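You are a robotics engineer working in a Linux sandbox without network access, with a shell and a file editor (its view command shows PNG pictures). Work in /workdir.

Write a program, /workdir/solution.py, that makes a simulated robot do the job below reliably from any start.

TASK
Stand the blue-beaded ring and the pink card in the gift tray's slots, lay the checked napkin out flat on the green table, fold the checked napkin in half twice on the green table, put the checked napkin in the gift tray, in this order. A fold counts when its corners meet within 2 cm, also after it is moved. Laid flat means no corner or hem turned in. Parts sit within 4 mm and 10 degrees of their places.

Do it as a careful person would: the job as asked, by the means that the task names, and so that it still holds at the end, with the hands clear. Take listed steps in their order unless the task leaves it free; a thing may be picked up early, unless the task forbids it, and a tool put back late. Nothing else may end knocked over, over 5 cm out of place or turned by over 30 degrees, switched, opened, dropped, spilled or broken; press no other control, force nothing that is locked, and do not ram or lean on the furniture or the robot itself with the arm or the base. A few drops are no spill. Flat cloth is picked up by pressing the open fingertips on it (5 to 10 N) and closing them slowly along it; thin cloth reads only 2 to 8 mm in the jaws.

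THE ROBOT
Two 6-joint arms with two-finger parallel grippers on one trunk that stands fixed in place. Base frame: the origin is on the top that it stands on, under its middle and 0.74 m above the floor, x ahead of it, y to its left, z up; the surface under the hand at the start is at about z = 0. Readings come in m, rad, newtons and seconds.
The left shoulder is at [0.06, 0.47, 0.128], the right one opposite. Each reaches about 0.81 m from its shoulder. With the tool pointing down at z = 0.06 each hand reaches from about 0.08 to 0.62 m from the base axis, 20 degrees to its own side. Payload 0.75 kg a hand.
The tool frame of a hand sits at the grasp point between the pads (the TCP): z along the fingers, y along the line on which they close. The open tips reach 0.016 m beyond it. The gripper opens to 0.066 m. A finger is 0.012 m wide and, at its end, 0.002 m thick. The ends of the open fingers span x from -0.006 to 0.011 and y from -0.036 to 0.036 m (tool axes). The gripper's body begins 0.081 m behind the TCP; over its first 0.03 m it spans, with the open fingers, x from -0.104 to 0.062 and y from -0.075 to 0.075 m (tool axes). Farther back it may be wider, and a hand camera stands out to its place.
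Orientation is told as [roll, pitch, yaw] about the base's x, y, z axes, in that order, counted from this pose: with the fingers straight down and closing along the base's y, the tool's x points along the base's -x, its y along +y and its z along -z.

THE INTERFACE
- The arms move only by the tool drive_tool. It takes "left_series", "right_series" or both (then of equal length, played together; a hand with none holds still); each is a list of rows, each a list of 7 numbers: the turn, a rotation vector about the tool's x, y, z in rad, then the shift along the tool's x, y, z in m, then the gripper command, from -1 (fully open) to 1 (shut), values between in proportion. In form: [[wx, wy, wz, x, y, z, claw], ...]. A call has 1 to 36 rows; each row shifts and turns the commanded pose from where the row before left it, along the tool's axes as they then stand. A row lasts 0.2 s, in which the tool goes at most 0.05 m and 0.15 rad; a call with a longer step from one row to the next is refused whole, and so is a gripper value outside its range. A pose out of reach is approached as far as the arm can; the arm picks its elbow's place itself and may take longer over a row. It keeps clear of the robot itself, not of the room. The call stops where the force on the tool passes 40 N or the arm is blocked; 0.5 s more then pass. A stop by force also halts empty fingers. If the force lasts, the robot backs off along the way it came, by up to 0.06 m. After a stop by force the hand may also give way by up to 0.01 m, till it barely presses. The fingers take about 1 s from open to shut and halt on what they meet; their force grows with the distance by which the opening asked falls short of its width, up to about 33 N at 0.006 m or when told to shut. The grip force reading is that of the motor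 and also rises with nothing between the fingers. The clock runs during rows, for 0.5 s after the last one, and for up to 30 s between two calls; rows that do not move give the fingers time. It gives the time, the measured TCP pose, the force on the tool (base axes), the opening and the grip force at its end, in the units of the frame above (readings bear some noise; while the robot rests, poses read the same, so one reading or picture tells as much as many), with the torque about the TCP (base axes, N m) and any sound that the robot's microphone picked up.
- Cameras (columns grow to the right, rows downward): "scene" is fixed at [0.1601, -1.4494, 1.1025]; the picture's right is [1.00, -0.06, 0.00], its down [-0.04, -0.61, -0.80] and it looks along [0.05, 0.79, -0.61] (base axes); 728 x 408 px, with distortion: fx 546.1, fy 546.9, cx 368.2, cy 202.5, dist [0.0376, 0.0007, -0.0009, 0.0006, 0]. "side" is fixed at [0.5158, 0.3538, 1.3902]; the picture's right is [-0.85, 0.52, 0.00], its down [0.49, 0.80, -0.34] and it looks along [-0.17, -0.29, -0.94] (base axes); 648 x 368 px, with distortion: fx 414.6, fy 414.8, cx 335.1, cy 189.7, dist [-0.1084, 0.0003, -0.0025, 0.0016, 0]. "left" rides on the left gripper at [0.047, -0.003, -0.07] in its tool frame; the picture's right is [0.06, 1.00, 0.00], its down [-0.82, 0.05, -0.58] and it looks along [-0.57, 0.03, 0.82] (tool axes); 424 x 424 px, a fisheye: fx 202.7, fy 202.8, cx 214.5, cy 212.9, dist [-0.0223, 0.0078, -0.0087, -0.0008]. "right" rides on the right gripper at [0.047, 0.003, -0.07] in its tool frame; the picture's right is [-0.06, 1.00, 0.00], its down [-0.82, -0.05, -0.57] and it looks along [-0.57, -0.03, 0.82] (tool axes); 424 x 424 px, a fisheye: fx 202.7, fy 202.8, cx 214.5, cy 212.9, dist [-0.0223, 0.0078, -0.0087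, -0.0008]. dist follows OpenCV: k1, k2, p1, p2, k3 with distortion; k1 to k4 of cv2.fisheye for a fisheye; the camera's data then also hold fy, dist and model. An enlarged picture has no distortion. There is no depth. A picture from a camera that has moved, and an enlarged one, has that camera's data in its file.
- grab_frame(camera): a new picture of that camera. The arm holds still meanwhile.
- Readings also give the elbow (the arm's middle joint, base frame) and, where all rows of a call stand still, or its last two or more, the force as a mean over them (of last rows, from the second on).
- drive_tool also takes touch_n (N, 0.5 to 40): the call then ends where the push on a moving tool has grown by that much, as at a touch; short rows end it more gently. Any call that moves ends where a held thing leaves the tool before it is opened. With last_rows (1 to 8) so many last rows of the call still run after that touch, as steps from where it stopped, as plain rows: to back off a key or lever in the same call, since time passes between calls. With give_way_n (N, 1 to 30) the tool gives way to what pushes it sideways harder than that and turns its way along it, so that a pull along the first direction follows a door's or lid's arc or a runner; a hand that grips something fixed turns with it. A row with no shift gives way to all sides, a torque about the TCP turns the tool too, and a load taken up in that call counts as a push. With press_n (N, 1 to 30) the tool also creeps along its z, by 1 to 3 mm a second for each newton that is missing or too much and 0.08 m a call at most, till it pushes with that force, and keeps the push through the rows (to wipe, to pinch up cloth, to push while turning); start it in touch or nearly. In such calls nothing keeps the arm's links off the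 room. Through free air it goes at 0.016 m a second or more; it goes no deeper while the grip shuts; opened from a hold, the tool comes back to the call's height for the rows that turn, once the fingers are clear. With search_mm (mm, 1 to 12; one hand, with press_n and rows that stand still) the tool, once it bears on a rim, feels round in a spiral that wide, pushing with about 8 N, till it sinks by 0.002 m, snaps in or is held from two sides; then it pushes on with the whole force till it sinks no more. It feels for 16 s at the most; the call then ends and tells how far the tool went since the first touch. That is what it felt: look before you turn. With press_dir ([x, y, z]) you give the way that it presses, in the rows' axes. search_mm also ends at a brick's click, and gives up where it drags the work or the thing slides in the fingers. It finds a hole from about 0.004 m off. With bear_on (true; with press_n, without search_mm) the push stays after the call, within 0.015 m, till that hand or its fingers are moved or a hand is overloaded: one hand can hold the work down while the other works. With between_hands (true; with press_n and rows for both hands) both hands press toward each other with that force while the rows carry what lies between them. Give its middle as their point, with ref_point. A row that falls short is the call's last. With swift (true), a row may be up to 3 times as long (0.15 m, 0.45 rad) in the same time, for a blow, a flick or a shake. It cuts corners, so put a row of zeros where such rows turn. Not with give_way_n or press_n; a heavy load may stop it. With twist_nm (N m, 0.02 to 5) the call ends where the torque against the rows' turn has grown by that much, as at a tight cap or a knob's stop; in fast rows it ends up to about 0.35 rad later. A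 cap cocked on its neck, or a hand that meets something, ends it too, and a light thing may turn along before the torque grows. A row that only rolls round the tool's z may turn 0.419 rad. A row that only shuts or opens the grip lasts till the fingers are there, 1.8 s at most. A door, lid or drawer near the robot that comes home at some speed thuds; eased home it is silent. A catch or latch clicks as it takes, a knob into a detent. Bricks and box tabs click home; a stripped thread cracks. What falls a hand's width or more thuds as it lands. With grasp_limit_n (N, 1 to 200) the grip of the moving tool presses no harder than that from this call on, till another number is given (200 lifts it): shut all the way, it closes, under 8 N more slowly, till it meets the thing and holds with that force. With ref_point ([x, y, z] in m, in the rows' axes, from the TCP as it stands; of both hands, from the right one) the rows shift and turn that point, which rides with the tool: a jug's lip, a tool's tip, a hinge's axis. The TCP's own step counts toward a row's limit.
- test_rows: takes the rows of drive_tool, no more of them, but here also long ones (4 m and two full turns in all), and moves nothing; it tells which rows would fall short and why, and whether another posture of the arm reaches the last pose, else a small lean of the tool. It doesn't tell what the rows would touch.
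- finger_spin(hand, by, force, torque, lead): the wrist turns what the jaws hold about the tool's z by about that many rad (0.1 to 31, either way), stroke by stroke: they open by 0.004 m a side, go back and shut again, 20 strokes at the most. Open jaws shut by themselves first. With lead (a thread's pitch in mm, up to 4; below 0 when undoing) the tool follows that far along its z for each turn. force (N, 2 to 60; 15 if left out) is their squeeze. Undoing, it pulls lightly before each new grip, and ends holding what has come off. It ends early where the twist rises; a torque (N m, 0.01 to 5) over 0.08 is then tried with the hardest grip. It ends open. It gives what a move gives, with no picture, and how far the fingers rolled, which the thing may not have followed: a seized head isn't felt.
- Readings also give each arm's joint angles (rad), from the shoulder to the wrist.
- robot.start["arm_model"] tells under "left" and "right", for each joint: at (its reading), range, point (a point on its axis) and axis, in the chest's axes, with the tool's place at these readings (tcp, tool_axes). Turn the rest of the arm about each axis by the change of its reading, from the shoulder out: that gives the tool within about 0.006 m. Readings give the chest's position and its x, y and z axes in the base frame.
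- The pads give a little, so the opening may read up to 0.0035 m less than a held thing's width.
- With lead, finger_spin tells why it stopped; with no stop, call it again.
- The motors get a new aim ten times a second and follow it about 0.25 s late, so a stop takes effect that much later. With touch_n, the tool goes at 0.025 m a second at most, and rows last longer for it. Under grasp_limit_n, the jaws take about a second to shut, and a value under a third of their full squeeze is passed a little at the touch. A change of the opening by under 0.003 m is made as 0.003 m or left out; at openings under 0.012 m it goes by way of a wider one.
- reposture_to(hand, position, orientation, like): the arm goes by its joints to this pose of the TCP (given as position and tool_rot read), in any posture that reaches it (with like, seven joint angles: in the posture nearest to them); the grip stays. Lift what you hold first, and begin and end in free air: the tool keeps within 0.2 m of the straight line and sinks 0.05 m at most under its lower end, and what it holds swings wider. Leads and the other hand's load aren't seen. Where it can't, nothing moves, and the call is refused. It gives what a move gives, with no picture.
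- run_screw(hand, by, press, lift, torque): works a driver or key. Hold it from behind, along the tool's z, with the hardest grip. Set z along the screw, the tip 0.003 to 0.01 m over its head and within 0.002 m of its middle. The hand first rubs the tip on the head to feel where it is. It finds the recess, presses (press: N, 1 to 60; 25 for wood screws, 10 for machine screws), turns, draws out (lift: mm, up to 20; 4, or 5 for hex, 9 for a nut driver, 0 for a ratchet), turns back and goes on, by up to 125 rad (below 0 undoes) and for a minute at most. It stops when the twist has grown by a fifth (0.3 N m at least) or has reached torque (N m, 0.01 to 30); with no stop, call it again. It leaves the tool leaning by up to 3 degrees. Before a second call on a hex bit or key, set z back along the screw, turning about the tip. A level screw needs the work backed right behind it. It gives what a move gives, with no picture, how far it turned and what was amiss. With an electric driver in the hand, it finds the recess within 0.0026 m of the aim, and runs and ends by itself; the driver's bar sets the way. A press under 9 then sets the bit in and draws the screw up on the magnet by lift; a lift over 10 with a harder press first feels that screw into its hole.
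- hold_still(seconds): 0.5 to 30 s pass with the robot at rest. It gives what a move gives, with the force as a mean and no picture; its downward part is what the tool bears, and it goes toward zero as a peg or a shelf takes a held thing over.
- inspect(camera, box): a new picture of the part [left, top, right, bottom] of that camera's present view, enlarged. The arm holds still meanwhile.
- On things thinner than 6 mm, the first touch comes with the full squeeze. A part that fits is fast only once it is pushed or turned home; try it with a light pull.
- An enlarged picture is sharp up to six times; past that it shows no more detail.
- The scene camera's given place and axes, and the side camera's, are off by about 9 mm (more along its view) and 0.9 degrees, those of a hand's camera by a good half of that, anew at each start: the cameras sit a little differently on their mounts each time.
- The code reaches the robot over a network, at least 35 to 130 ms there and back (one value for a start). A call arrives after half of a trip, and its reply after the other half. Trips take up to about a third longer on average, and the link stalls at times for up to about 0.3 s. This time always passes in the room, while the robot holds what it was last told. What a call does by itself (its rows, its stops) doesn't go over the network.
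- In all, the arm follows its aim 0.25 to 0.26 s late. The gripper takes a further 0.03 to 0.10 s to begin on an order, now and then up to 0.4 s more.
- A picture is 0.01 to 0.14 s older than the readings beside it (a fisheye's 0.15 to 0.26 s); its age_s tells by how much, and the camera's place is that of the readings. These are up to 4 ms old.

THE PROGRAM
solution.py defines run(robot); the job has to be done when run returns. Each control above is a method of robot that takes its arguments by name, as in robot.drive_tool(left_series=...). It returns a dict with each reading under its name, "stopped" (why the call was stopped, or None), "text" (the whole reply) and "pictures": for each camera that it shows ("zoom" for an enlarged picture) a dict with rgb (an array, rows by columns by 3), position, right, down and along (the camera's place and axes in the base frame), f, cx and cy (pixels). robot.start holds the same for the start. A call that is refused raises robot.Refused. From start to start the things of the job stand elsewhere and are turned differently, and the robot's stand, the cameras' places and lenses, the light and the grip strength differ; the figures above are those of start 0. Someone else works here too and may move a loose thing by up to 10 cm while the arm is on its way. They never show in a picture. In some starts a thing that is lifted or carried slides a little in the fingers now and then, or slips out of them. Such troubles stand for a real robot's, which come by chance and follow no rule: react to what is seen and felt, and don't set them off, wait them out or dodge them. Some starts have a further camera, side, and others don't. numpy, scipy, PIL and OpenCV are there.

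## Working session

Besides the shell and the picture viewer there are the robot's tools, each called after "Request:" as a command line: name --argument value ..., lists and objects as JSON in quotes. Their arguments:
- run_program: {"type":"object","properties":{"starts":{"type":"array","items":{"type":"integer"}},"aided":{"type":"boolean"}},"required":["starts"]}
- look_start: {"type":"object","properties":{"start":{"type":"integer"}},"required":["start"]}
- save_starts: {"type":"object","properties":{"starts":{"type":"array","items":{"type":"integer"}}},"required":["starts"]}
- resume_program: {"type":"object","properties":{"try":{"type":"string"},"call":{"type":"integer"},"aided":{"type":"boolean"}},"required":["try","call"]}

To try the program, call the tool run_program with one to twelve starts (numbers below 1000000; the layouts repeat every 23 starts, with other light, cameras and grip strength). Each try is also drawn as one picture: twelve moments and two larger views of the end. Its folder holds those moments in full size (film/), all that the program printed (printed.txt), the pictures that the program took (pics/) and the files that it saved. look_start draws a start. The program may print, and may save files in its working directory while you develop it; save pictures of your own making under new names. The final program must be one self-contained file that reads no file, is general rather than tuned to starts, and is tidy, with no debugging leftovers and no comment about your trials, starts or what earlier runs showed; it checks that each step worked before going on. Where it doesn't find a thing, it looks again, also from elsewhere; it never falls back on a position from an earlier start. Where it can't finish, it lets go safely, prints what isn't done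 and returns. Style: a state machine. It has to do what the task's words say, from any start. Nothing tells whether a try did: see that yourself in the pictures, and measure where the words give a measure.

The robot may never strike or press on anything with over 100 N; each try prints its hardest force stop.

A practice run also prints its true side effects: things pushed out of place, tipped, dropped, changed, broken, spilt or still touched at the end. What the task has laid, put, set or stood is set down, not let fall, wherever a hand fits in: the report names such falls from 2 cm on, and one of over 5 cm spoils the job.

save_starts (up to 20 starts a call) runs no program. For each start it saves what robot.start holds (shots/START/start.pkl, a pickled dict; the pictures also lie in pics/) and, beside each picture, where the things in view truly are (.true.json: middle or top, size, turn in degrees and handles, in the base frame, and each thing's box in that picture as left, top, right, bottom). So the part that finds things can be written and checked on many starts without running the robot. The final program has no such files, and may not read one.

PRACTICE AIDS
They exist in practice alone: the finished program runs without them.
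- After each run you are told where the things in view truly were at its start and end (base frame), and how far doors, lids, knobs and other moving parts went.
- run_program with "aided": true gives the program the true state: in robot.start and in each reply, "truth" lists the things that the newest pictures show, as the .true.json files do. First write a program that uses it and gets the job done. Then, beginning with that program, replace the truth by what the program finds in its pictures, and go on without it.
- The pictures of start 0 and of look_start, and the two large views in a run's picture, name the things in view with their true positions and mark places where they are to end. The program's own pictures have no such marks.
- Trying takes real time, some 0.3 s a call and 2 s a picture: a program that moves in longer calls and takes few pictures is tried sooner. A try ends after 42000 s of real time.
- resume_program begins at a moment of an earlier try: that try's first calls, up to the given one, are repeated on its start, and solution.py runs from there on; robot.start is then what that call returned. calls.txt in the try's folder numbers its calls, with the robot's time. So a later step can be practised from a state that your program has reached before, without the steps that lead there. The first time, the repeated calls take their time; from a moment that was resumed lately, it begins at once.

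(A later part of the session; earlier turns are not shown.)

```bash
cd /workdir && cat src/c_picture.py src/d_calib.py
```

```text
from b_arm import *

# ---------------------------------------------------------------------------- pictures


class View:
    """A hand camera's lens at a pose: maps between points and pixels."""

    def __init__(self, data, pose):
        self.p, self.R = pose
        self.focal = np.array([data["f"], data.get("fy", data["f"])])
        self.centre = np.array([data["cx"], data["cy"]])
        self.fisheye = data["dist"] if data.get("model") == "fisheye" else None

    def stretch(self, angle):
        k, a = self.fisheye, np.minimum(angle * angle, 1.7)
        return 1 + a * (k[0] + a * (k[1] + a * (k[2] + a * k[3])))

    def project(self, points):
        c = (np.asarray(points, float) - self.p) @ self.R
        if self.fisheye is None:
            return c[..., :2] / np.maximum(c[..., 2:], 1e-6) * self.focal + self.centre
        angle = np.arctan2(norm(c[..., :2]), c[..., 2])
        return unit(c[..., :2]) * (angle * self.stretch(angle))[..., None] * self.focal + self.centre

    def rays(self, pixels):
        xy = (np.asarray(pixels, float) - self.centre) / self.focal
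        if self.fisheye is None:
            return unit(np.concatenate([xy, np.ones_like(xy[..., :1])], -1)) @ self.R.T
        angle = radius = norm(xy)
        for _ in range(8):
            angle = radius / self.stretch(angle)
        return np.concatenate([unit(xy) * np.sin(angle)[..., None], np.cos(angle)[..., None]], -1) @ self.R.T

    def on_level(self, pixels, z):
        """Where the pixels' rays meet the level z; far away for rays that miss it."""
        rays = self.rays(pixels)
        return self.p + rays * ((z - self.p[2]) / np.minimum(rays[..., 2], -1e-3))[..., None]


class Picture:
    """A hand camera's picture, its colours told relative to the green of the table."""

    def __init__(self, arm, data, green=None):
        self.arm, self.data, self.width = arm, data, arm.gap
        self.q = arm.joints_of(compose(camera_pose(data), inverse(arm.mount)), arm.q)
        rgb = ndimage.gaussian_filter(data["rgb"].astype(np.float32), (0.7, 0.7, 0)) + 2
        self.green = table_green(rgb) if green is None else green
        self.rgb = rgb / self.green.astype(np.float32)
        self.light = self.rgb[..., 1]
        self.red = np.log(self.rgb[..., 0] / self.light)
        self.blue = np.log(self.rgb[..., 2] / self.light)

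    def view(self, errors=None):
        return View(self.data, self.arm.camera_at(self.q, errors))

    def view_from_tool(self, errors=None):
        return View(self.data, self.arm.mount_with(self.arm.errors if errors is None else errors))

    def shows(self, pixels):
        height, width = self.light.shape
        inside = (pixels > 3).all(-1) & (pixels < [width - 4, height - 4]).all(-1)
        if self.data.get("model") == "fisheye":
            inside &= norm(pixels - [self.data["cx"], self.data["cy"]]) < 0.485 * width
        return inside


def table_green(rgb):
    rgb = rgb[::3, ::3].reshape(-1, 3)
    red, blue = np.log(rgb[:, 0] / rgb[:, 1]), np.log(rgb[:, 2] / rgb[:, 1])
    green = (rgb[:, 1] > 70) & (blue < -0.1) & (blue > -0.48) & (red > -0.25) & (red < -0.45 * blue - 0.1)
    return np.median(rgb[green if green.any() else slice(None)], axis=0)


def sample(image, pixels):
    return ndimage.map_coordinates(image, [pixels[..., 1], pixels[..., 0]], order=1, mode="nearest")


def pixels_of(mask):
    return np.argwhere(mask)[:, ::-1].astype(float)


def blobs(mask, least):
    """The connected parts of a mask with at least so many pixels, largest first."""
    labels, count = ndimage.label(mask)
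    sizes = np.bincount(labels.ravel(), minlength=count + 1)[1:]
    return [labels == i + 1 for i in np.argsort(-sizes) if sizes[i] >= least]


Outline = namedtuple("Outline", "points along outward")


def straight_outline(a, b, outward, count, trim=0.08):
    t = np.linspace(trim, 1 - trim, count)[:, None]
    return Outline(a + (b - a) * t, np.tile(unit(b - a), (count, 1)), np.tile(outward, (count, 1)))


def joined(outlines):
    return Outline(*(np.concatenate(part) for part in zip(*outlines)))


Edges = namedtuple("Edges", "pixels normals step")


def find_edges(view, outline, image, reach):
    """Next to each point of an outline, the place where the image rises most steeply outward."""
    start = view.project(outline.points)
    along = unit(view.project(outline.points + 1e-4 * outline.along) - start)
    normals = along[:, ::-1] * [-1, 1]
    normals *= np.sign(((view.project(outline.points + 1e-4 * outline.outward) - start) * normals).sum(1))[:, None]
    offsets = np.arange(-reach - 4, reach + 4.01, 0.5)
    profile = sample(image, start[:, None] + normals[:, None] * offsets[:, None])
    rise = profile[:, 6:] - profile[:, :-6]
    rows, best = np.arange(len(start))[:, None], np.argmax(rise[:, 5:-5], axis=1)[:, None] + 5
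    around = np.arange(-5, 6)
    weights = np.maximum(rise[rows, best + around] - rise[rows, best] / 2, 0)
    offset = offsets[best[:, 0] + 3] + 0.5 * (weights @ around) / np.maximum(weights.sum(1), 1e-9)
    return Edges(start + normals * offset[:, None], normals, rise[rows, best][:, 0])


def edge_misses(view, points, edges):
    return ((view.project(points) - edges.pixels) * edges.normals).sum(1)


def tempered(misses, tolerance):
    """Misses scaled down where they are far beyond a tolerance, so that strays count little in a fit."""
    return np.sign(misses) * tolerance * np.sqrt(np.log1p((misses / tolerance) ** 2))
from c_picture import *

# ---------------------------------------------------------------------------- calibration

TRAY_SIZE = np.array([0.300, 0.250])        # its first side runs from the napkin's bed to the slots
TRAY_RIM = 0.0285                           # height of the rounded rim's outline


def finger_outline(width):
    """Edges of both fingers as their own camera sees them, in the tool frame."""
    edges = [([0.0085, 0.0026, 0.0163], [0.0170, 0.0198, -0.025], [0, 1, 1], 8, 0.1),
             ([0.0085, 0.0001, 0.0163], [-0.0011, 0.0001, 0.0163], [0, -1, 1], 4, 0.25),
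             ([-0.0011, 0.0001, 0.0163], [-0.0180, 0.0047, -0.030], [-1, -1, 0], 10, 0.1)]
    return joined(straight_outline((a - TIP + Y * width / 2) * mirror, (b - TIP + Y * width / 2) * mirror,
                                   mirror * outward, count, trim)
                  for mirror in (np.array([1, 1, 1]), np.array([1, -1, 1]))
                  for a, b, outward, count, trim in edges)


def fit_camera_to_fingers(pictures):
    """Shift an arm's camera till the fingers lie where its pictures show them; returns their edges."""
    first, arm = pictures[0], pictures[0].arm
    backlit = np.minimum(np.percentile([p.light for p in pictures], 80, axis=0), 0.7)
    outline = finger_outline(first.width)
    blurred = ndimage.gaussian_filter(backlit, 2.0)
    view = first.view_from_tool(np.zeros_like(arm.errors))
    steps = np.arange(-0.018, 0.0181, 0.0015)
    shifts = np.array(list(itertools.product(steps, repeat=3)))[:, None]
    contrast = sum(sign * sample(blurred, view.project(outline.points + sign * 0.0012 * outline.outward - shifts))
                   for sign in (1, -1))
    arm.errors[11:14] = shifts[np.argmax(contrast.sum(1)), 0]
    for reach in (5, 2):
        edges = find_edges(first.view_from_tool(), outline, backlit, reach)

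        def misses(mount):
            view = first.view_from_tool(np.r_[arm.errors[:11], mount])
            return np.r_[edge_misses(view, outline.points, edges) / 0.2, mount / Arm.SPREAD[11:]]

        arm.errors[11:] = least_squares(misses, arm.errors[11:], loss="soft_l1", x_scale=0.005).x
    return first, outline.points, edges


def table_outline(table):
    """The table's four edges; table holds its yaw and how far each edge lies along its normal."""
    normals = [heading(table[0] + k * np.pi / 2) for k in range(4)]
    corners = [normals[k] * table[1 + k] + normals[k - 1] * table[1 + (k - 1) % 4] for k in range(4)]
    return joined(straight_outline(corners[k], corners[(k + 1) % 4], normals[k], 40, 0.02) for k in range(4))


def tray_outline(tray):
    """The tray's rim; tray holds its x, y and yaw. Outward is away from the table's green."""
    corners = rectangle(tray, tray[2], TRAY_SIZE + 0.0008, TRAY_RIM)
    return joined(straight_outline(corners[k], corners[(k + 1) % 4], heading(tray[2] + (k + 1) * np.pi / 2), 16)
                  for k in range(4))


def green_edges(picture, outline, reach):
    """Edges where the table's green ends, and which of them are clearly seen."""
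    view = picture.view()
    edges = find_edges(view, outline, picture.red, reach)
    near = edges.pixels[:, None] + edges.normals[:, None] * np.arange(-4, 5)[:, None]
    clear = (edges.step > 0.05) & (sample(picture.light, near).min(1) > 0.42) & picture.shows(edges.pixels)
    clear &= (np.abs(sample(picture.red, near[:, 0])) < 0.04) & (np.abs(sample(picture.blue, near[:, 0])) < 0.05)
    return edges, clear


def tray_edges(picture, tray, reach):
    outline = tray_outline(tray)
    edges, clear = green_edges(picture, outline, reach)
    return edges, clear & (((picture.view().p - outline.points) * outline.outward).sum(1) > 0.01)


def is_table(picture):
    return (np.abs(picture.red) < 0.05) & (np.abs(picture.blue) < 0.06) & (picture.light > 0.3)


def is_navy(picture):
    return (picture.blue > 0.6) & (picture.light < 0.7) & (picture.light > 0.15)


def is_pink(picture):
    return (picture.red > 0.65) & (picture.blue > 0.3) & (picture.light > 0.2)


def guess_table(pictures):
    """Rough edges of the table, from how far its green reaches in the pictures."""
    seen = [p.view().on_level(pixels_of(ndimage.binary_erosion(is_table(p), iterations=2))[::5], 0)
            for p in pictures]
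    table = [0.0]
    for k in range(4):
        normal = heading(k * np.pi / 2)
        reaches = []
        for picture, points in zip(pictures, seen):
            camera = picture.view().p
            points = points[norm(points - camera) < 3 * camera[2]]
            if len(points) > 100:
                reaches.append(np.percentile(points @ normal, 99.7))
        table.append(np.sort(reaches)[-2:].mean())
    return np.array(table)


def guess_tray(pictures):
    """Rough x, y and yaw of the tray, from the picture that shows its two slotted blocks best."""
    best, tray = 0, None
    for picture in pictures:
        view = picture.view()
        found = [[view.on_level(pixels_of(blob), 0.03) for blob in blobs(mask, 60)[:4]]
                 for mask in (is_navy(picture), is_pink(picture))]
        for navy, pink in itertools.product(*found):
            areas = [cv2.contourArea(cv2.convexHull(block[:, :2].astype(np.float32))) for block in (navy, pink)]
            a, b = navy.mean(0), pink.mean(0)
            score = min(len(navy), len(pink)) / (0.1 + abs(norm(a - b) - 0.115) / 0.01)
            if 0.08 < norm(a - b) < 0.15 and min(areas) > 0.002 and max(areas) < 0.007 and score > best:
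                yaw = bearing(a - b) - np.pi / 2
                best, tray = score, np.r_[((a + b) / 2 - 0.122 * heading(yaw))[:2], yaw]
    return tray


def calibrate(arms, pictures, tray):
    """Fit the arms' errors, the table's edges and the tray's place to the pictures.

    Returns the table, the tray and the typical miss in pixels."""
    fingers = [fit_camera_to_fingers([p for p in pictures if p.arm is arm]) for arm in arms]
    size = len(Arm.SPREAD)
    x = np.r_[np.concatenate([arm.errors for arm in arms]), guess_table(pictures), tray]
    prior = np.r_[np.zeros(2 * size), x[2 * size:]]
    spread = np.r_[Arm.SPREAD, Arm.SPREAD, [0.1] * 8]

    def split(x):
        return {arms[0]: x[:size], arms[1]: x[size:2 * size]}, x[2 * size:-3], x[-3:]

    def misses(x):
        errors, table, tray = split(x)
        points = np.r_[table_outline(table).points, tray_outline(tray).points]
        parts = [edge_misses(p.view(errors[p.arm]), points[clear], edges) / 0.5 for p, clear, edges in seen]
        parts += [edge_misses(p.view_from_tool(errors[p.arm]), tips, edges) / 0.15 for p, tips, edges in fingers]
        return np.r_[tempered(np.concatenate(parts), tolerance), (x - prior) / spread]

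    for reach, tolerance in ((24, 8), (14, 4), (7, 2), (3, 1), (2, 1)):
        errors, table, tray = split(x)
        seen = []
        for picture in pictures:
            found, clear = zip(green_edges(picture, table_outline(table), reach), tray_edges(picture, tray, reach))
            clear = np.concatenate(clear)
            seen.append((picture, clear, Edges(*(np.concatenate(part)[clear] for part in zip(*found)))))
        fit = least_squares(misses, x, x_scale=spread, max_nfev=6)
        x = fit.x
        errors, table, tray = split(x)
        for arm in arms:
            arm.errors = errors[arm].copy()
    count = sum(clear.sum() for _, clear, _ in seen)
    return table, tray, 0.5 * np.median(np.abs(fit.fun[:count]))
```

```bash
cd /workdir && cat src/e_body.py
```

```text
from d_calib import *

# ---------------------------------------------------------------------------- motion

ROW_SHIFT, ROW_TURN, ROWS = 0.038, 0.125, 36    # longest row that is planned, and rows in a call
CEILING = 0.075                                 # hands that travel keep above this
ARM_BASE = np.array([0.119, 0.08])              # radius and height of the room that an arm's base takes

Box = namedtuple("Box", "centre yaw size top")
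Choice = namedtuple("Choice", "cost pose q")


class Stopped(Trouble):
    """The robot ended a move early."""


def outside(beyond):
    """Distance from a solid, given how far a point lies beyond its faces."""
    return norm(np.maximum(beyond, 0)) + np.minimum(beyond.max(-1), 0)


def box_distance(box, points):
    local = (points - at_height(box.centre, 0)) @ rot(box.yaw * Z)
    return outside(np.abs(local) - [box.size[0] / 2, box.size[1] / 2, box.top])


class Room:
    """What the arms have to keep clear of. Walls may rise from the table's far and left edges."""

    def __init__(self, shoulders):
        self.shoulders = shoulders
        self.table = np.array([0.0, 0.72, 0.57, 0.07, 0.6])
        self.boxes = {"mast": Box(-0.02 * X, 0.0, (0.09, 0.045), 1.0),
                      "mast's foot": Box(np.zeros(3), 0.0, (0.1, 0.1), 0.1)}

    def distance(self, points, skip=()):
        """How far points are from the walls and the things on the table."""
        gaps = [self.table[1 + k] - 0.005 - points @ heading(self.table[0] + k * np.pi / 2) for k in (0, 1)]
        gaps += [outside(np.stack([norm((points - p)[..., :2]), points[..., 2]], -1) - ARM_BASE) for p in self.shoulders]
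        return np.min(gaps + [box_distance(box, points) for name, box in self.boxes.items() if name not in skip], axis=0)

    def on_table(self, points):
        """How far points are inside the table's edges."""
        return np.min([self.table[1 + k] - points @ heading(self.table[0] + k * np.pi / 2) for k in range(4)], axis=0)

    def clearance(self, balls, floor=0.0, skip=()):
        """Least gap of an arm's balls to the room; its fingers may touch the table, but no raised floor."""
        centres, radii = balls
        above = (centres[:, 2] - radii - floor)[:None if floor else Arm.SOLID]
        return min((self.distance(centres, skip) - radii).min(), above.min())


def gap_between(balls, others):
    return (norm(balls[0][:, None] - others[0]) - balls[1][:, None] - others[1]).min()


class Body:
    """Moves both arms by poses that the hands truly are to have, and takes pictures."""

    def __init__(self, robot):
        self.robot = robot
        self.left, self.right = self.arms = [Arm(robot.start, name) for name in ("left", "right")]
        self.room = Room([arm.shoulder for arm in self.arms])
        self.greens = {}

    def other(self, arm):
        return self.right if arm is self.left else self.left

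    def note(self, reply):
        for arm in self.arms:
            arm.read(reply)
        return reply

    def synchronise(self, arm):
        """Make the arm's commanded pose known, by sending it to where it is."""
        p, R = arm.reading
        turn = Rotation.from_matrix(R @ DOWN).as_euler("xyz")
        arm.take_reading_as_command()
        self.note(self.robot.reposture_to(hand=arm.name, position=(p - R @ TIP).tolist(),
                                          orientation=turn.tolist(), like=np.insert(arm.q, 2, 0.0).tolist()))

    def clearance(self, postures, floor=0.0, skip=()):
        """Least gap of the arms at these joint angles to the room and to the other arm."""
        balls = {arm: arm.balls(postures.get(arm, arm.goal)) for arm in self.arms}
        gaps = [self.room.clearance(balls[arm], floor, skip) for arm in postures]
        return min(gaps if "arms" in skip else gaps + [gap_between(*balls.values()) - 0.01])

    def ranked(self, arm, poses, costs=None, skip=()):
        """Those poses that the arm has reach and room for, with their cost and joint angles, easiest first."""
        choices = []
        for pose, cost in zip(poses, np.zeros(len(poses)) if costs is None else costs):
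            q = arm.solve(pose)
            room = -1 if q is None else self.room.clearance(arm.balls(q), skip=skip)
            if room > 0.003:
                cost += (np.exp(-room / 0.015) + np.exp(-arm.margin(q) / 0.15) + 0.5 * (1 + pose.R[2, 2])
                         + 0.05 * norm(q - arm.goal) + 0.03 * q[5] ** 2)
                choices.append(Choice(cost, pose, q))
        return sorted(choices, key=lambda choice: choice.cost)

    def play(self, tracks, free=True, **options):
        """Run tracks, each a list of joint angles and openings; a short one waits at its end."""
        series = {arm: [] for arm in tracks}
        for i in range(max(len(track) for track in tracks.values())):
            steps = {arm: (arm.command, *arm.order(*track[min(i, len(track) - 1)])) for arm, track in tracks.items()}
            parts = max(rows_between(old, new, 0.047, 0.145) for old, new, _ in steps.values())
            for arm, (old, new, claw) in steps.items():
                poses = [blend(old, new, k / parts) for k in range(parts + 1)]
                series[arm] += [drive_row(a, b, claw) for a, b in zip(poses, poses[1:])]
        for first in range(0, max(map(len, series.values())), ROWS):
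            reply = self.note(self.robot.drive_tool(
                **{arm.name + "_series": rows[first:first + ROWS] for arm, rows in series.items()}, **options))
            if reply["stopped"] or "approached as far as" in reply["text"]:
                for arm in tracks:
                    arm.push = np.zeros(3)
                    self.synchronise(arm)
                raise Stopped(reply["stopped"] or "a row fell short")
        for arm in tracks if free else ():
            arm.learn()

    def plan(self, paths, starts, step=ROW_SHIFT, skip=()):
        """Joint angles, row by row, that take the hands in straight lines through equally long lists of poses."""
        corners = {arm: [arm.pose_at(starts[arm])] + list(path) for arm, path in paths.items()}
        least = min(0.0, self.clearance(starts, skip=skip) - 0.002)
        rows = [starts]
        for k in range(min(map(len, paths.values()))):
            count = max(rows_between(*corner[k:k + 2], step, ROW_TURN) for corner in corners.values())
            for t in np.arange(1, count + 1) / count:
                poses = {arm: blend(*corner[k:k + 2], t) for arm, corner in corners.items()}
                rows.append({arm: arm.solve(pose, rows[-1][arm]) for arm, pose in poses.items()})
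                if any(q is None for q in rows[-1].values()) or self.clearance(rows[-1], skip=skip) < least:
                    raise Trouble(f"no way through {[pose.p.round(2).tolist() for pose in poses.values()]}")
        return {arm: [row[arm] for row in rows[1:]] for arm in paths}

    def run(self, plans, widths=None, rest=0, **options):
        self.play({arm: [(q, (widths or {}).get(arm, arm.width)) for q in plan + plan[-1:] * rest]
                   for arm, plan in plans.items()}, **options)

    def follow(self, paths, step=ROW_SHIFT, skip=(), **options):
        self.run(self.plan(paths, {arm: arm.goal for arm in paths}, step, skip), **options)

    def move(self, poses, **options):
        self.follow({arm: [pose] for arm, pose in poses.items()}, **options)

    def swing(self, stops):
        """Joint angles, row by row, that pass through these postures with each joint at an even pace."""
        rows = []
        for a, b in zip(stops, stops[1:]):
            ways = [[arm.pose_at(q) for q in np.linspace(a[arm], b[arm], 7)] for arm in a]
            pace = max(max(norm(v.p - u.p) / ROW_SHIFT, norm(rotvec(v.R @ u.R.T)) / ROW_TURN)
                       for way in ways for u, v in zip(way, way[1:]))
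            count = max(1, int(np.ceil(6 * pace)))
            rows += [{arm: a[arm] + (b[arm] - a[arm]) * (i + 1) / count for arm in a} for i in range(count)]
        return rows

    def detours(self, starts, ends):
        """Lists of postures to pass through, the simplest first."""
        def raised(postures, by):
            found = {arm: arm.solve(arm.upright(pose.p + by * Z, yaw_of(pose.R)), q)
                     for arm, q in postures.items() for pose in [arm.pose_at(q)]}
            return {arm: postures[arm] if q is None else q for arm, q in found.items()}

        yield []
        for by in (0.06, 0.15):
            first, last = raised(starts, by), raised(ends, by)
            yield from ([first], [last], [first, last])
            for arm in starts if len(starts) > 1 else ():
                yield [first, {**first, arm: last[arm]}, last]
        aside = {arm: np.r_[arm.parked[:5], (starts[arm][5] + ends[arm][5]) / 2] for arm in starts}
        for arm in starts:
            yield [first, {**first, arm: aside[arm]}, {**last, arm: aside[arm]}, last]
        yield [first, aside, last]
        rng = np.random.default_rng(0)
        for _ in range(60):
            via = {arm: (first[arm] + last[arm]) / 2 + rng.normal(0, 0.35, 6) * [1, 1, 1, 0.5, 1, 1] for arm in starts}
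            if all(arm.margin(q) > 0 for arm, q in via.items()):
                yield from ([via], [first, via, last])

    def travel(self, postures, widths=None, rest=1, skip=()):
        """Take the arms to these joint angles by a way that is well clear of everything."""
        starts = {arm: arm.goal for arm in postures}
        at_start, at_end = (self.clearance(stop, CEILING, skip) - 0.003 for stop in (starts, postures))
        for vias in self.detours(starts, postures):
            rows = self.swing([starts, *vias, postures])
            if all(self.clearance(row, CEILING, skip) > min(0.02, at_start + 0.003 * i,
                                                            at_end + 0.003 * (len(rows) - 1 - i))
                   for i, row in enumerate(rows)):
                return self.run({arm: [row[arm] for row in rows] for arm in postures}, widths, rest)
        raise Trouble("no free way for the arms")

    def alone(self, arm, q):
        """Postures for this arm at q, with the other one out of the way."""
        return {arm: q, self.other(arm): self.other(arm).parked}

    def settle(self, poses, tolerance=0.001, tries=3, skip=()):
        """Move in free air, and correct till the fingertips are within a tolerance."""
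        for _ in range(tries):
            poses = {arm: pose for arm, pose in poses.items() if norm(arm.pose.p - pose.p) > tolerance}
            if poses:
                self.move(poses, rest=1, skip=skip)

    def bear_down(self, arms, force):
        """From just above, lower the fingertips till they sink no more, and press with this force."""
        for arm in arms:
            arm.push = -force * Z
        for _ in range(10):
            heights = {arm: arm.pose.p[2] for arm in arms}
            self.play({arm: [(arm.goal, arm.width)] * 2 for arm in arms}, free=False)
            arms = [arm for arm in arms if heights[arm] - arm.pose.p[2] > 0.0008]
            if not arms:
                return
            for arm in arms:
                sunk = shifted(arm.chain(arm.goal)[0], (arm.pose.p[2] - heights[arm]) * Z)
                arm.goal = arm.invert(sunk, arm.goal)[0]
        raise Trouble("the fingertips found nothing to bear on")

    def grip(self, widths, pace=None, **options):
        """Set the openings; with a pace, by about so much in each row."""
        count = 1 if pace is None else max(1, int(max(abs(w - arm.width) for arm, w in widths.items()) / pace))
        self.play({arm: [(arm.goal + 0.0003 * ((count - 1 - i) % 2), arm.width + (w - arm.width) * (i + 1) / count)
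                         for i in range(count)] for arm, w in widths.items()}, free=False, **options)

    def look(self, arm):
        data = self.robot.grab_frame(camera=arm.name)["pictures"][arm.name]
        return Picture(arm, data, self.greens.get(arm))

    def zoom(self, arm, point, radius):
        """An enlarged picture of a ball around a point."""
        view = View(self.robot.start["pictures"][arm.name], arm.camera_at(arm.q))
        half = view.focal[0] * np.arctan2(radius, norm(point - view.p))
        box = np.clip(view.project(point) + [[-half], [half]], 0, 2 * view.centre.min())
        data = self.robot.inspect(camera=arm.name, box=[int(v) for v in box.ravel()])["pictures"]["zoom"]
        return Picture(arm, data, self.greens.get(arm))


# Tips' x, y (toward the arm's own side) and z, the tool's yaw (inward) and lean, and the lean's bearing.
SURVEY = {"left": [(0.38, 0.33, 0.24, 0.3, 0.0, 0.3), (0.33, 0.34, 0.18, -0.9, 0.0, 0.0),
                   (0.36, 0.25, 0.16, 0.9, -0.3, 0.9), (0.30, 0.22, 0.20, 2.3, -0.1, 0.9),
                   (0.24, 0.12, 0.17, 2.6, 0.2, 2.0), (0.33, 0.00, 0.20, 1.5, 0.35, 1.2),
                   (0.42, -0.08, 0.15, 1.3, 0.75, 1.0), (0.27, -0.12, 0.16, 1.0, 0.7, 1.2)],
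          "right": [(0.36, 0.16, 0.22, 0.9, 0.3, 0.9), (0.27, 0.14, 0.17, 2.4, 0.0, 0.9),
                    (0.26, 0.36, 0.24, 0.0, -0.2, 0.5), (0.38, 0.30, 0.14, -0.7, 0.0, 0.0),
                    (0.31, 0.32, 0.17, 0.9, -0.35, 0.6), (0.45, 0.36, 0.19, 0.1, -0.1, 0.3),
                    (0.33, 0.42, 0.20, -1.4, 0.2, -0.8), (0.42, 0.42, 0.13, 2.0, 0.3, 1.5)]}


def survey(body):
    """Pictures of the table from a round of postures."""
    pictures = []
    for stop in zip(*(SURVEY[arm.name] for arm in body.arms)):
        postures = {}
        for arm, (x, y, z, yaw, lean, toward) in zip(body.arms, stop):
            postures[arm] = arm.solve(Pose(np.array([x, arm.side * y, z]),
                                           attitude(-arm.side * yaw, lean, -arm.side * toward)))
        body.travel(postures, widths=dict.fromkeys(body.arms, OPEN))
        pictures += [body.look(arm) for arm in body.arms]
    return pictures
```

```bash
cd /workdir && cat src/f_things.py src/f_map.py
```

```text
from e_body import *

# ---------------------------------------------------------------------------- finding the rigid things

RING = Box(np.zeros(3), 0.0, (0.088, 0.058), 0.076)
BLOCK = Box(np.zeros(3), 0.0, (0.099, 0.037), 0.030)        # the wooden one that belongs to the ring
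STAND = Box(np.zeros(3), 0.0, (0.099, 0.031), 0.026)
MEDALLION = np.array([0.0251, 0.0269, 0.0641])              # half axes and height of its white face
KNOB = np.array([0.035, 0.0, 0.0694])                        # middle of a gold ball, beside the medallion
KNOB_RADIUS = 0.0066
CARD_TOP = 0.068
STANDING = (0.01, 0.01, 0.002, 1e-4, 1e-4, 0.1)             # spread of shift and turn: of a thing on the table,
LOOSE = (0.005, 0.005, 0.005, 0.05, 0.08, 0.1)              # and of one that may be tilted
CELL = 0.002                                                # of maps that show the table from above


def in_sight(picture, points):
    """Which points lie in a picture and are hidden neither by its hand's fingers nor by its body."""
    hand, camera = picture.arm.pose_at(picture.q), picture.view_from_tool().p
    rays = unit((points - hand.p) @ hand.R - camera)
    free = picture.shows(picture.view().project(points)) & (rays[..., 2] > 0.35)
    for mirror in (np.array([1, 1, 1]), np.array([1, -1, 1])):
        front, outer, back, inner = ((np.array(p) + Y * picture.width / 2) * mirror - camera for p in (
            [0.005, 0.001, 0.001], [0.018, 0.02, -0.041], [-0.005, 0.0, 0.0], [-0.02, 0.003, -0.046]))
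        sides = unit([np.cross(outer, front), np.cross(front, back), np.cross(back, inner)]) * mirror[1]
        free &= (rays @ sides.T).max(-1) > 0.025
    return free


def sight_weight(picture, points):
    """How well a picture shows each point of a level grid."""
    view = picture.view()
    free = in_sight(picture, points) & (sample(picture.light, view.project(points)) > 0.25)
    distance = norm(points - view.p)
    return np.minimum(ndimage.distance_transform_edt(free) / 10, 1) ** 2 * (view.p[2] / distance) ** 4 / distance ** 2


def grid(centre, size, level):
    cells = np.moveaxis(np.indices((*(np.array(size) / CELL).astype(int), 1)), 0, -1)[:, :, 0]
    return at_height(np.asarray(centre[:2]) - np.asarray(size) / 2, level) + CELL * cells


def is_wood(picture):
    return (picture.red > 0.22) & (picture.red < 0.5) & (picture.blue < 0.0) & (picture.blue > -0.42)


def is_card(picture):
    return (picture.red > 0.26) & (picture.blue > 0.03) & (picture.light > 0.2)


def is_gold(picture):
    return (picture.red > 0.2) & (picture.blue < -0.5) & (picture.light > 0.2)


def is_blue(picture):
    return (picture.red < 0.1) & (picture.blue > 0.45) & (picture.light > 0.3)


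def is_white(picture):
    return (np.abs(picture.red - 0.2) < 0.12) & (np.abs(picture.blue - 0.19) < 0.14) & (picture.light > 0.3)


def is_glaze(picture):
    return (picture.red < 0.2) & (picture.blue > 0.4) & (picture.light > 0.06)


# The ring's beads: x, y, z and radius, and the colour of each.
BEADS = np.array([[sign * x, 0, z, radius] for sign in (1, -1) for x, z, radius in (
    (0.035, 0.0694, 0.0066), (0.035, 0.0495, 0.009), (0.035, 0.0325, 0.009), (0.035, 0.0135, 0.0042),
    (0.0345, 0.006, 0.0042), (0.029, 0.0042, 0.0042), (0.0207, 0.0042, 0.0042), (0.0124, 0.0042, 0.0042),
    (0.0041, 0.0042, 0.0042))])
BEAD_COLOURS = ([is_gold, is_white, is_glaze] + [is_white] * 6) * 2
RIM = np.array([[0.0265 * np.cos(a), 0.0283 * np.sin(a), 0.0625] for a in np.arange(16) * np.pi / 8])


def fallen_ring(pictures, near):
    """The frame of the ring near a point, however it lies, and the share of its colours that are seen in place."""
    rng = np.random.default_rng(0)
    points = np.r_[BEADS[:, :3], RIM[::2]]
    colours = BEAD_COLOURS + [is_gold] * 8
    weights = np.r_[BEADS[:, 3] ** 2, [1.5e-5] * 8]
    turns = Rotation.from_euler("zxz", rng.uniform([-0.4, 0.6, 0], [0.4, 1.8, 2 * np.pi], (20000, 3)))
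    middle = 0.045 * Z
    places = at_height(near, 0.03) + rng.uniform(-1, 1, (20000, 3)) * [0.04, 0.04, 0.015]
    for spread in (0.008, 0.006, 0.004, 0.003, 0.002, 0.001):
        there = places[:, None] + (points - middle) @ turns.as_matrix().transpose(0, 2, 1)
        score = 0
        for picture in pictures:
            view = picture.view()
            pixels = view.project(there)
            blur = view.focal[0] * max(spread, 0.002) / norm(near - view.p)
            for test in set(colours):
                these = [colour is test for colour in colours]
                image = cv2.GaussianBlur(test(picture).astype(np.float32), (0, 0), 0.7 * blur)
                score = score + sample(image, pixels[:, these]) @ weights[these] / weights.sum() / len(pictures)
        order = np.argsort(-score)
        best = Pose(places[order[0]] - turns[order[0]].apply(middle), turns[order[0]].as_matrix()), score[order[0]]
        kept = np.repeat(order[:50], 60)
        places = places[kept] + rng.normal(0, 0.6 * spread, (3000, 3))
        turns = Rotation.from_rotvec(rng.normal(0, 18 * spread, (3000, 3))) * turns[kept]
    return best


def bead_edges(picture, camera):
    """Like ring_edges, the beads' silhouettes where no other part of the ring is before or behind them."""
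    parts = np.r_[BEADS, np.c_[RIM * [0.72, 0.72, 1], [0.009] * 16], [[x, 0, 0.061, 0.008] for x in (0.035, -0.035)]]
    edges = []
    for k, (bead, test) in enumerate(zip(BEADS, BEAD_COLOURS)):
        across = unit(np.cross(bead[:3] - camera, X))
        ball = round_outline(bead[:3], bead[3] * unit(np.cross(across, bead[:3] - camera)), bead[3] * across, 16)
        others = np.delete(parts, k, 0)
        apart = norm(np.cross(unit(ball.points - camera)[:, None], others[:, :3] - camera)) - others[:, 3]
        inside = test(picture)
        edges.append((Outline(*(part[apart.min(1) > 0.001] for part in ball)),
                      -cv2.GaussianBlur(inside.astype(np.float32), (0, 0), 1.5), inside, ~inside))
    return edges


class Search:
    """Looks for shapes of known colours in a square of the table, as several pictures show it from above."""

    YAWS = np.arange(0, np.pi, np.pi / 36)

    def __init__(self, pictures, room, centre, side):
        self.pictures, self.points = pictures, grid(centre, (side, side), 0.0)
        self.free = room.on_table(self.points) > 0.015

    def share(self, test, level):
        """For each cell at a level, the share of the views in which it passes a colour test."""
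        points = self.points + level * Z
        weights = [sight_weight(picture, points) for picture in self.pictures]
        passed = [sample(test(picture) * 1.0, picture.view().project(points)) for picture in self.pictures]
        return (np.sum(np.multiply(weights, passed), 0) / (np.sum(weights, 0) + 0.1)).astype(np.float32)

    def mean(self, share, size, offset=0.0):
        """For each yaw and cell, the mean of a share in a rectangle so far along the yaw."""
        local = grid((0, 0), (61.01 * CELL,) * 2, 0.0) + [CELL / 2, CELL / 2, 0]
        kernels = [(np.abs((local @ rot(yaw * Z))[..., :2] - [offset, 0]) <= np.array(size) / 2).all(-1) for yaw in self.YAWS]
        return np.array([cv2.filter2D(share, -1, kernel / kernel.sum()) for kernel in kernels])

    def best(self, score, shape, least):
        k, i, j = np.unravel_index(np.argmax(score * self.free), score.shape)
        return shape._replace(centre=self.points[i, j], yaw=self.YAWS[k]) if score[k, i, j] > least else None

    def ring(self):
        gold, blue = self.share(is_gold, KNOB[2]), self.share(is_blue, MEDALLION[2])
        knobs = np.minimum(*(self.mean(gold, (0.009, 0.009), sign * KNOB[0]) for sign in (1, -1)))
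        return self.best(np.minimum(knobs, 1.5 * self.mean(blue, (0.026, 0.04))), RING, 0.35)

    def wooden(self, shape, test=is_wood):
        wood = self.share(test, shape.top - 0.004)
        return 2 * self.mean(wood, shape.size) - 1.2 * self.mean(wood, np.add(shape.size, 0.016))

    def stand(self):
        """The stand with the card in it."""
        card = self.mean(self.share(is_card, CARD_TOP - 0.015), (0.07, 0.004))
        wood = self.wooden(STAND, lambda picture: is_wood(picture) | is_card(picture))
        return self.best(np.minimum(wood, 3 * card) + 0.3 * card, STAND, 0.7)

    def empty(self, shape, others):
        """A wooden block that is none of the others."""
        score = self.wooden(shape)
        for other in others:
            score[:, box_distance(other, self.points) < 0.018] = 0
        return self.best(score, shape, 0.5)


def frame_of(box):
    return Pose(box.centre, rot(box.yaw * Z))


def placed(outline, frame):
    return Outline(frame.p + outline.points @ frame.R.T, outline.along @ frame.R.T, outline.outward @ frame.R.T)


def round_outline(centre, first, second, count, arc=2 * np.pi):
    """An arc of an ellipse with these half axes, with its middle at the first."""
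    angle = (np.arange(count)[:, None] + 0.5) / count * arc - arc / 2
    outward = np.cos(angle) * first + np.sin(angle) * second
    return Outline(centre + outward, unit(np.cos(angle) * second - np.sin(angle) * first), unit(outward))


def ring_edges(picture, camera):
    """Outlines in the ring's own frame, each with an image that rises across it and tests of both sides."""
    gold = is_gold(picture)
    face = round_outline(MEDALLION[2] * Z, MEDALLION[0] * X, MEDALLION[1] * Y, 60)
    edges = [(face, np.clip(-picture.blue, -0.15, 0.3), (np.abs(picture.blue - 0.1) < 0.2) & (picture.red > 0.08), None)]
    for knob in (KNOB, KNOB * [-1, 1, 1]):
        across = unit(np.cross(knob - camera, Z))
        ball = round_outline(knob, KNOB_RADIUS * unit(np.cross(across, knob - camera)), KNOB_RADIUS * across, 20, np.pi)
        edges.append((ball, np.maximum(picture.blue, -0.8), gold, ~gold))
    return edges


def box_edges(box, image, inside, outside, feet):
    """Like ring_edges, the silhouette of a box; without feet, only its upper edges."""
    def edges(picture, camera):
        corners, outlines = rectangle((0, 0), 0.0, box.size, box.top), []
        for k in range(4):
            outward = heading((k - 1) * np.pi / 2)
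            drop = box.top * Z * ((camera - corners[k]) @ outward > 0.002)
            if feet or not drop.any():
                line = straight_outline(corners[k] - drop, corners[(k + 1) % 4] - drop, outward, 24 - 6 * (k % 2), 0.04)
                outlines.append(Outline(*(part[np.abs(line.points[:, 1]) > 0.006] for part in line)))
        return [(joined(outlines), image(picture), inside(picture), outside(picture))]
    return edges


def wood_edges(box):
    return box_edges(box, lambda picture: -picture.red, is_wood, lambda picture: picture.red < 0.1, True)


def unhidden(picture, points, balls):
    """Which points a picture shows past the hand and past some balls, told in the hand's frame."""
    hand, camera = picture.arm.pose_at(picture.q), picture.view_from_tool().p
    rays = unit((points - hand.p) @ hand.R - camera)
    return in_sight(picture, points) & (norm(np.cross(rays[:, None], balls[:, :3] - camera)) > balls[:, 3]).all(1)


def refine(picture, frame, edges_of, spread=STANDING, balls=Arm.load):
    """Fit a thing's frame to its edges in a picture, given the spread of its shift and turn.

    Returns the frame and the share of the edges in sight that agree with it."""
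    view, spread = picture.view(), np.array(spread)
    pixel = norm(frame.p - view.p) / view.focal[0]

    def moved(x):
        return compose(frame, Pose(x[:3], rot(x[3:])))

    def misses(x):
        p, R = moved(x)
        return edge_misses(view, p + points @ R.T, edges) * pixel

    x = np.zeros(6)
    for reach in (0.009, 0.006, 0.003, 0.0015):
        parts, count = [], 0
        for outline, image, inside, outside in edges_of(picture, compose(inverse(moved(x)), Pose(view.p, view.R)).p):
            found = find_edges(view, placed(outline, moved(x)), image, round(reach / pixel))
            clear = unhidden(picture, placed(outline, moved(x)).points, balls)
            count += clear.sum()
            clear &= (found.step > 0.08) & picture.shows(found.pixels)
            for test, sign in ((inside, -1), (outside, 1)):
                if test is not None:
                    clear &= sample(test * 1.0, found.pixels + sign * 5 * found.normals) > 0.5
            parts.append([part[clear] for part in (outline.points, *found)])
        points, *edges = map(np.concatenate, zip(*parts))
        edges = Edges(*edges)
        x = least_squares(lambda x: np.r_[tempered(misses(x), reach / 5) / 0.0004, x / spread], x, x_scale=spread).x
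    refine.last = edges, misses(x)
    return moved(x), (np.abs(misses(x)) < 0.0007).sum() / max(count, 15)


SLOTTED = {"ring": Box(np.array([0.1223, 0.06, 0.0]), np.pi / 2, (0.099, 0.037), 0.0305),      # in the tray's frame
           "card": Box(np.array([0.1223, -0.06, 0.0]), np.pi / 2, (0.099, 0.031), 0.0305)}


def slot_edges(name):
    def tint(picture):
        red, green, blue = np.moveaxis(picture.rgb, -1, 0)
        return 3 * (blue - red) if name == "ring" else red - 1.2 * green

    return box_edges(SLOTTED[name], lambda picture: -tint(picture), is_navy if name == "ring" else is_pink,
                     lambda picture: picture.light > 0, False)


def slot_frame(tray, name):
    return compose(Pose(at_height(tray, 0), rot(tray[2] * Z)), frame_of(SLOTTED[name]))
from f_things import *

# ---------------------------------------------------------------------------- the napkin, seen from above

SIDE = 0.34                 # of the napkin
BITE = 0.044                # the jaws' opening for a pinch

Corner = namedtuple("Corner", "index p outward angle true")
Grip = namedtuple("Grip", "p across")       # where to pinch, and the bearing along which the jaws close
Hem = namedtuple("Hem", "merit grips")


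def checks(image, mask):
    """For each cell a number whose angle is four times that of the checks, and whose size is up to one."""
    def blur(values, width, order=0):
        return ndimage.gaussian_filter(values.astype(np.float32), width, order)

    image = (image - blur(image * mask, 5) / np.maximum(blur(mask, 5), 1e-3)) * mask
    saddle = blur(image, 2, (0, 2)) - blur(image, 2, (2, 0)) + 2j * blur(image, 2, (1, 1))
    return mask * saddle ** 2 / np.maximum(blur(np.abs(saddle) ** 2, 4), 1e-4)


def fit_line(points):
    """A point on the line through these points, and its direction from the first toward the last."""
    direction = np.linalg.svd(points - points.mean(0), full_matrices=False)[2][0]
    return points.mean(0), direction * np.sign(direction @ (points[-1] - points[0]))


def crossing(first, second):
    (a, u), (b, v) = first, second
    return a + u * np.cross(b - a, v)[2] / np.cross(u, v)[2]


class TopView:
    """The napkin as several pictures show it, laid onto a grid at the height of a level."""

    CELL = 0.002

    def __init__(self, pictures, room, level=0.002, centre=(0.37, 0.05), size=(0.8, 1.2), skip=()):
        self.origin = at_height(np.asarray(centre[:2]) - np.asarray(size) / 2, level)
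        points = self.points(np.moveaxis(np.indices((np.array(size) / self.CELL).astype(int))[::-1], 0, -1))
        total, cloth, weave = (np.zeros(points.shape[:2], kind) for kind in (float, float, complex))
        self.rgb = np.zeros(points.shape)
        for picture in pictures:
            view = picture.view()
            pixels = view.project(points)
            blue, red = sample(picture.blue, pixels), sample(picture.red, pixels)
            free = in_sight(picture, points) & (sample(picture.light, pixels) > 0.25)
            weight = np.minimum(ndimage.distance_transform_edt(free) / 10, 1) ** 2
            weight *= (view.p[2] / norm(points - view.p)) ** 4 / norm(points - view.p) ** 2
            share = np.clip((red + 0.5 * blue) / 0.195, 0, 1) * (blue > red)
            total += weight
            cloth += weight * share
            weave += weight * checks(blue - red, ndimage.binary_erosion(free & (share > 0.5)))
            self.rgb += weight[..., None] * np.stack([sample(picture.rgb[..., k], pixels) for k in range(3)], -1)
        seen = total > 0.02
        total = np.maximum(total, 1e-9)
        self.rgb /= total[..., None]
        self.share, self.weave = cloth / total, weave / total
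        self.bare = ndimage.binary_dilation(seen & (self.share < 0.5), iterations=3) * 1.0
        cloth = ndimage.binary_opening(seen & (room.distance(points, skip) > 0) & (self.share >= 0.5))
        found = blobs(ndimage.binary_fill_holes(cloth), 500)
        if not found:
            raise Trouble("the napkin is not in view")
        self.mask = max(found, key=lambda blob: np.abs(self.weave[blob]).sum())
        self.depth = (ndimage.distance_transform_edt(self.mask) - 0.5) * self.CELL
        self.cloth = self.points(pixels_of(self.mask))
        self.area, self.middle = len(self.cloth) * self.CELL ** 2, self.cloth.mean(0)
        self.outline = self.trace()

    def points(self, cells):
        return self.origin + self.CELL * np.concatenate([cells[..., ::-1], 0 * cells[..., :1]], -1)

    def cells(self, points):
        return (np.asarray(points) - self.origin)[..., 1::-1] / self.CELL

    def trace(self):
        """Points round the napkin, a cell apart and counter-clockwise."""
        fine = cv2.resize(ndimage.gaussian_filter(self.mask.astype(np.float32), 0.7), None, fx=3, fy=3) > 0.5
        contour = max(cv2.findContours(fine.astype(np.uint8), cv2.RETR_EXTERNAL, cv2.CHAIN_APPROX_NONE)[0], key=len)
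        points = ndimage.gaussian_filter1d(self.points((contour[:, 0] - 1) / 3), 2, axis=0, mode="wrap")
        along = np.r_[0, np.cumsum(norm(np.diff(points, axis=0)))]
        return np.array([np.interp(np.arange(0, along[-1], self.CELL), along, c) for c in points.T]).T

    def at(self, index):
        return self.outline[np.asarray(index) % len(self.outline)]

    def grain(self, point, radius=0.018):
        """Bearing of the checks round a point, up to quarter turns, and how plain it is."""
        weave = self.weave[self.mask][norm(self.cloth - point) < radius]
        return -np.angle(weave.sum()) / 4, abs(weave.sum()) / max(np.abs(weave).sum(), 1e-9)

    def corners(self, span=13):
        """The outline's convex corners; true ones are square, with both sides along the checks."""
        index = np.arange(len(self.outline))
        back, on = (unit(self.at(index + k * span) - self.at(index + k * 2)) for k in (-1, 1))
        turn = np.arctan2(np.cross(-back, on)[:, 2], (-back * on).sum(1))
        corners = []
        for i in np.flatnonzero((turn > 0.5) & (turn == ndimage.maximum_filter1d(turn, span, mode="wrap"))):
            sides = [fit_line(self.at(i + k * np.arange(3, span + 1))) for k in (-1, 1)]
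            p, inward = crossing(*sides), unit(sides[0][1] + sides[1][1])
            p = p if norm(p - self.at(i)) < 0.008 else self.at(i)
            angle = np.arccos(np.clip(sides[0][1] @ sides[1][1], -1, 1))
            grain, plain = self.grain(p + 0.025 * inward)
            askew = abs(wrap(bearing(inward) + np.pi / 4 - grain, np.pi / 2))
            square = np.exp(-((angle - 1.52) / 0.35) ** 2 - (askew / 0.3) ** 2) * min(1, 0.4 + plain)
            pointed = 0.6 * np.clip((1.3 - angle) / 0.3, 0, 1)
            if sample(self.bare, self.cells(self.at(i + np.arange(-span, span + 1)))).min() > 0.5:
                corners.append(Corner(i, p, -inward, angle, max(square, pointed)))
        return corners

    def has_room(self, grip):
        """Whether both open fingertips would stand on the cloth."""
        tips = [grip.p + a * BITE / 2 * heading(grip.across) + b * 0.006 * heading(grip.across + np.pi / 2)
                for a in (1, -1) for b in (1, -1)]
        return sample(self.depth, self.cells(tips)).min() > 0.003

    def grip_across(self, indices):
        """The first grip across the outline, at one of these places, that has room."""
        for i in indices:
            inward = np.cross(Z, fit_line(self.at(i + np.arange(-4, 13) * np.sign(indices[-1] - indices[0])))[1])
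            inward *= np.sign(indices[-1] - indices[0])
            grip = Grip(self.at(i) + (BITE / 2 + 0.008) * inward, bearing(inward))
            if self.has_room(grip):
                return grip
        return None

    def straight_run(self, corner, sense, corners):
        """The places of the outline from a corner on, for as long as it runs about straight."""
        run = corner.index + sense * np.arange(int(1.06 * SIDE / self.CELL))
        for end in range(20, len(run)):
            points = self.at(run[:end]) - corner.p
            if np.abs(np.cross(unit(points[-1]), points)[:, 2]).max() > 0.008 + 0.04 * norm(points[-1]):
                break
        last = [(k, other) for other in corners for k in range(max(20, end - 20), min(end + 5, len(run)))
                if (run[k] - other.index) % len(self.outline) == 0]
        return (run[:last[0][0] + 1], last[0][1].true) if last else (run[:end - 8], 0.0)

    def hems(self):
        """Straight stretches of the outline to spread the napkin by, the likeliest whole hems first."""
        corners, hems = self.corners(), []
        for corner, sense in itertools.product(corners, (1, -1)):
            run, true = self.straight_run(corner, sense, corners)
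            grips = [self.grip_across(ends[4:len(run) // 2]) for ends in (run, run[::-1])]
            if None in grips or norm(grips[0].p - grips[1].p) < 0.1:
                continue
            a, b = self.at(run[[0, -1]])
            inward = sense * np.cross(Z, unit(b - a))
            grains = [self.grain(p + 0.014 * inward, 0.015)[0] for p in self.at(run[6:-6:8])]
            along = np.mean(np.abs(wrap(np.array(grains) - bearing(b - a), np.pi / 2)) < 0.3)
            short = sum(max(abs((grip.p - end) @ unit(b - a)) - 0.016, 0) for grip, end in zip(grips, (a, b)))
            hems.append(Hem(norm(b - a) / SIDE * (0.4 + along) + 0.5 * (corner.true + true) - 6 * short, grips))
        return sorted(hems, key=lambda hem: -hem.merit)

    def quad(self):
        """The four corners of straight sides fitted to the outline, and how far it strays from them."""
        corners = np.c_[cv2.boxPoints(cv2.minAreaRect(self.outline[:, :2].astype(np.float32))), [self.origin[2]] * 4]
        for _ in range(3):
            along = unit(np.roll(corners, -1, 0) - corners)
            off = np.abs(np.cross(along, self.outline[:, None] - corners)[..., 2])
            inner = norm(self.outline[:, None] - corners).min(1) > 0.012
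            points = [self.outline[inner & (off.argmin(1) == k)] for k in range(4)]
            if min(map(len, points)) < 10:
                return corners, 1.0
            sides = [fit_line(side) for side in points]
            corners = np.array([crossing(sides[k - 1], sides[k]) for k in range(4)])
        return corners, max(off.min(1).max(), 0.7 * norm(self.outline[:, None] - corners).min(0).max())
```

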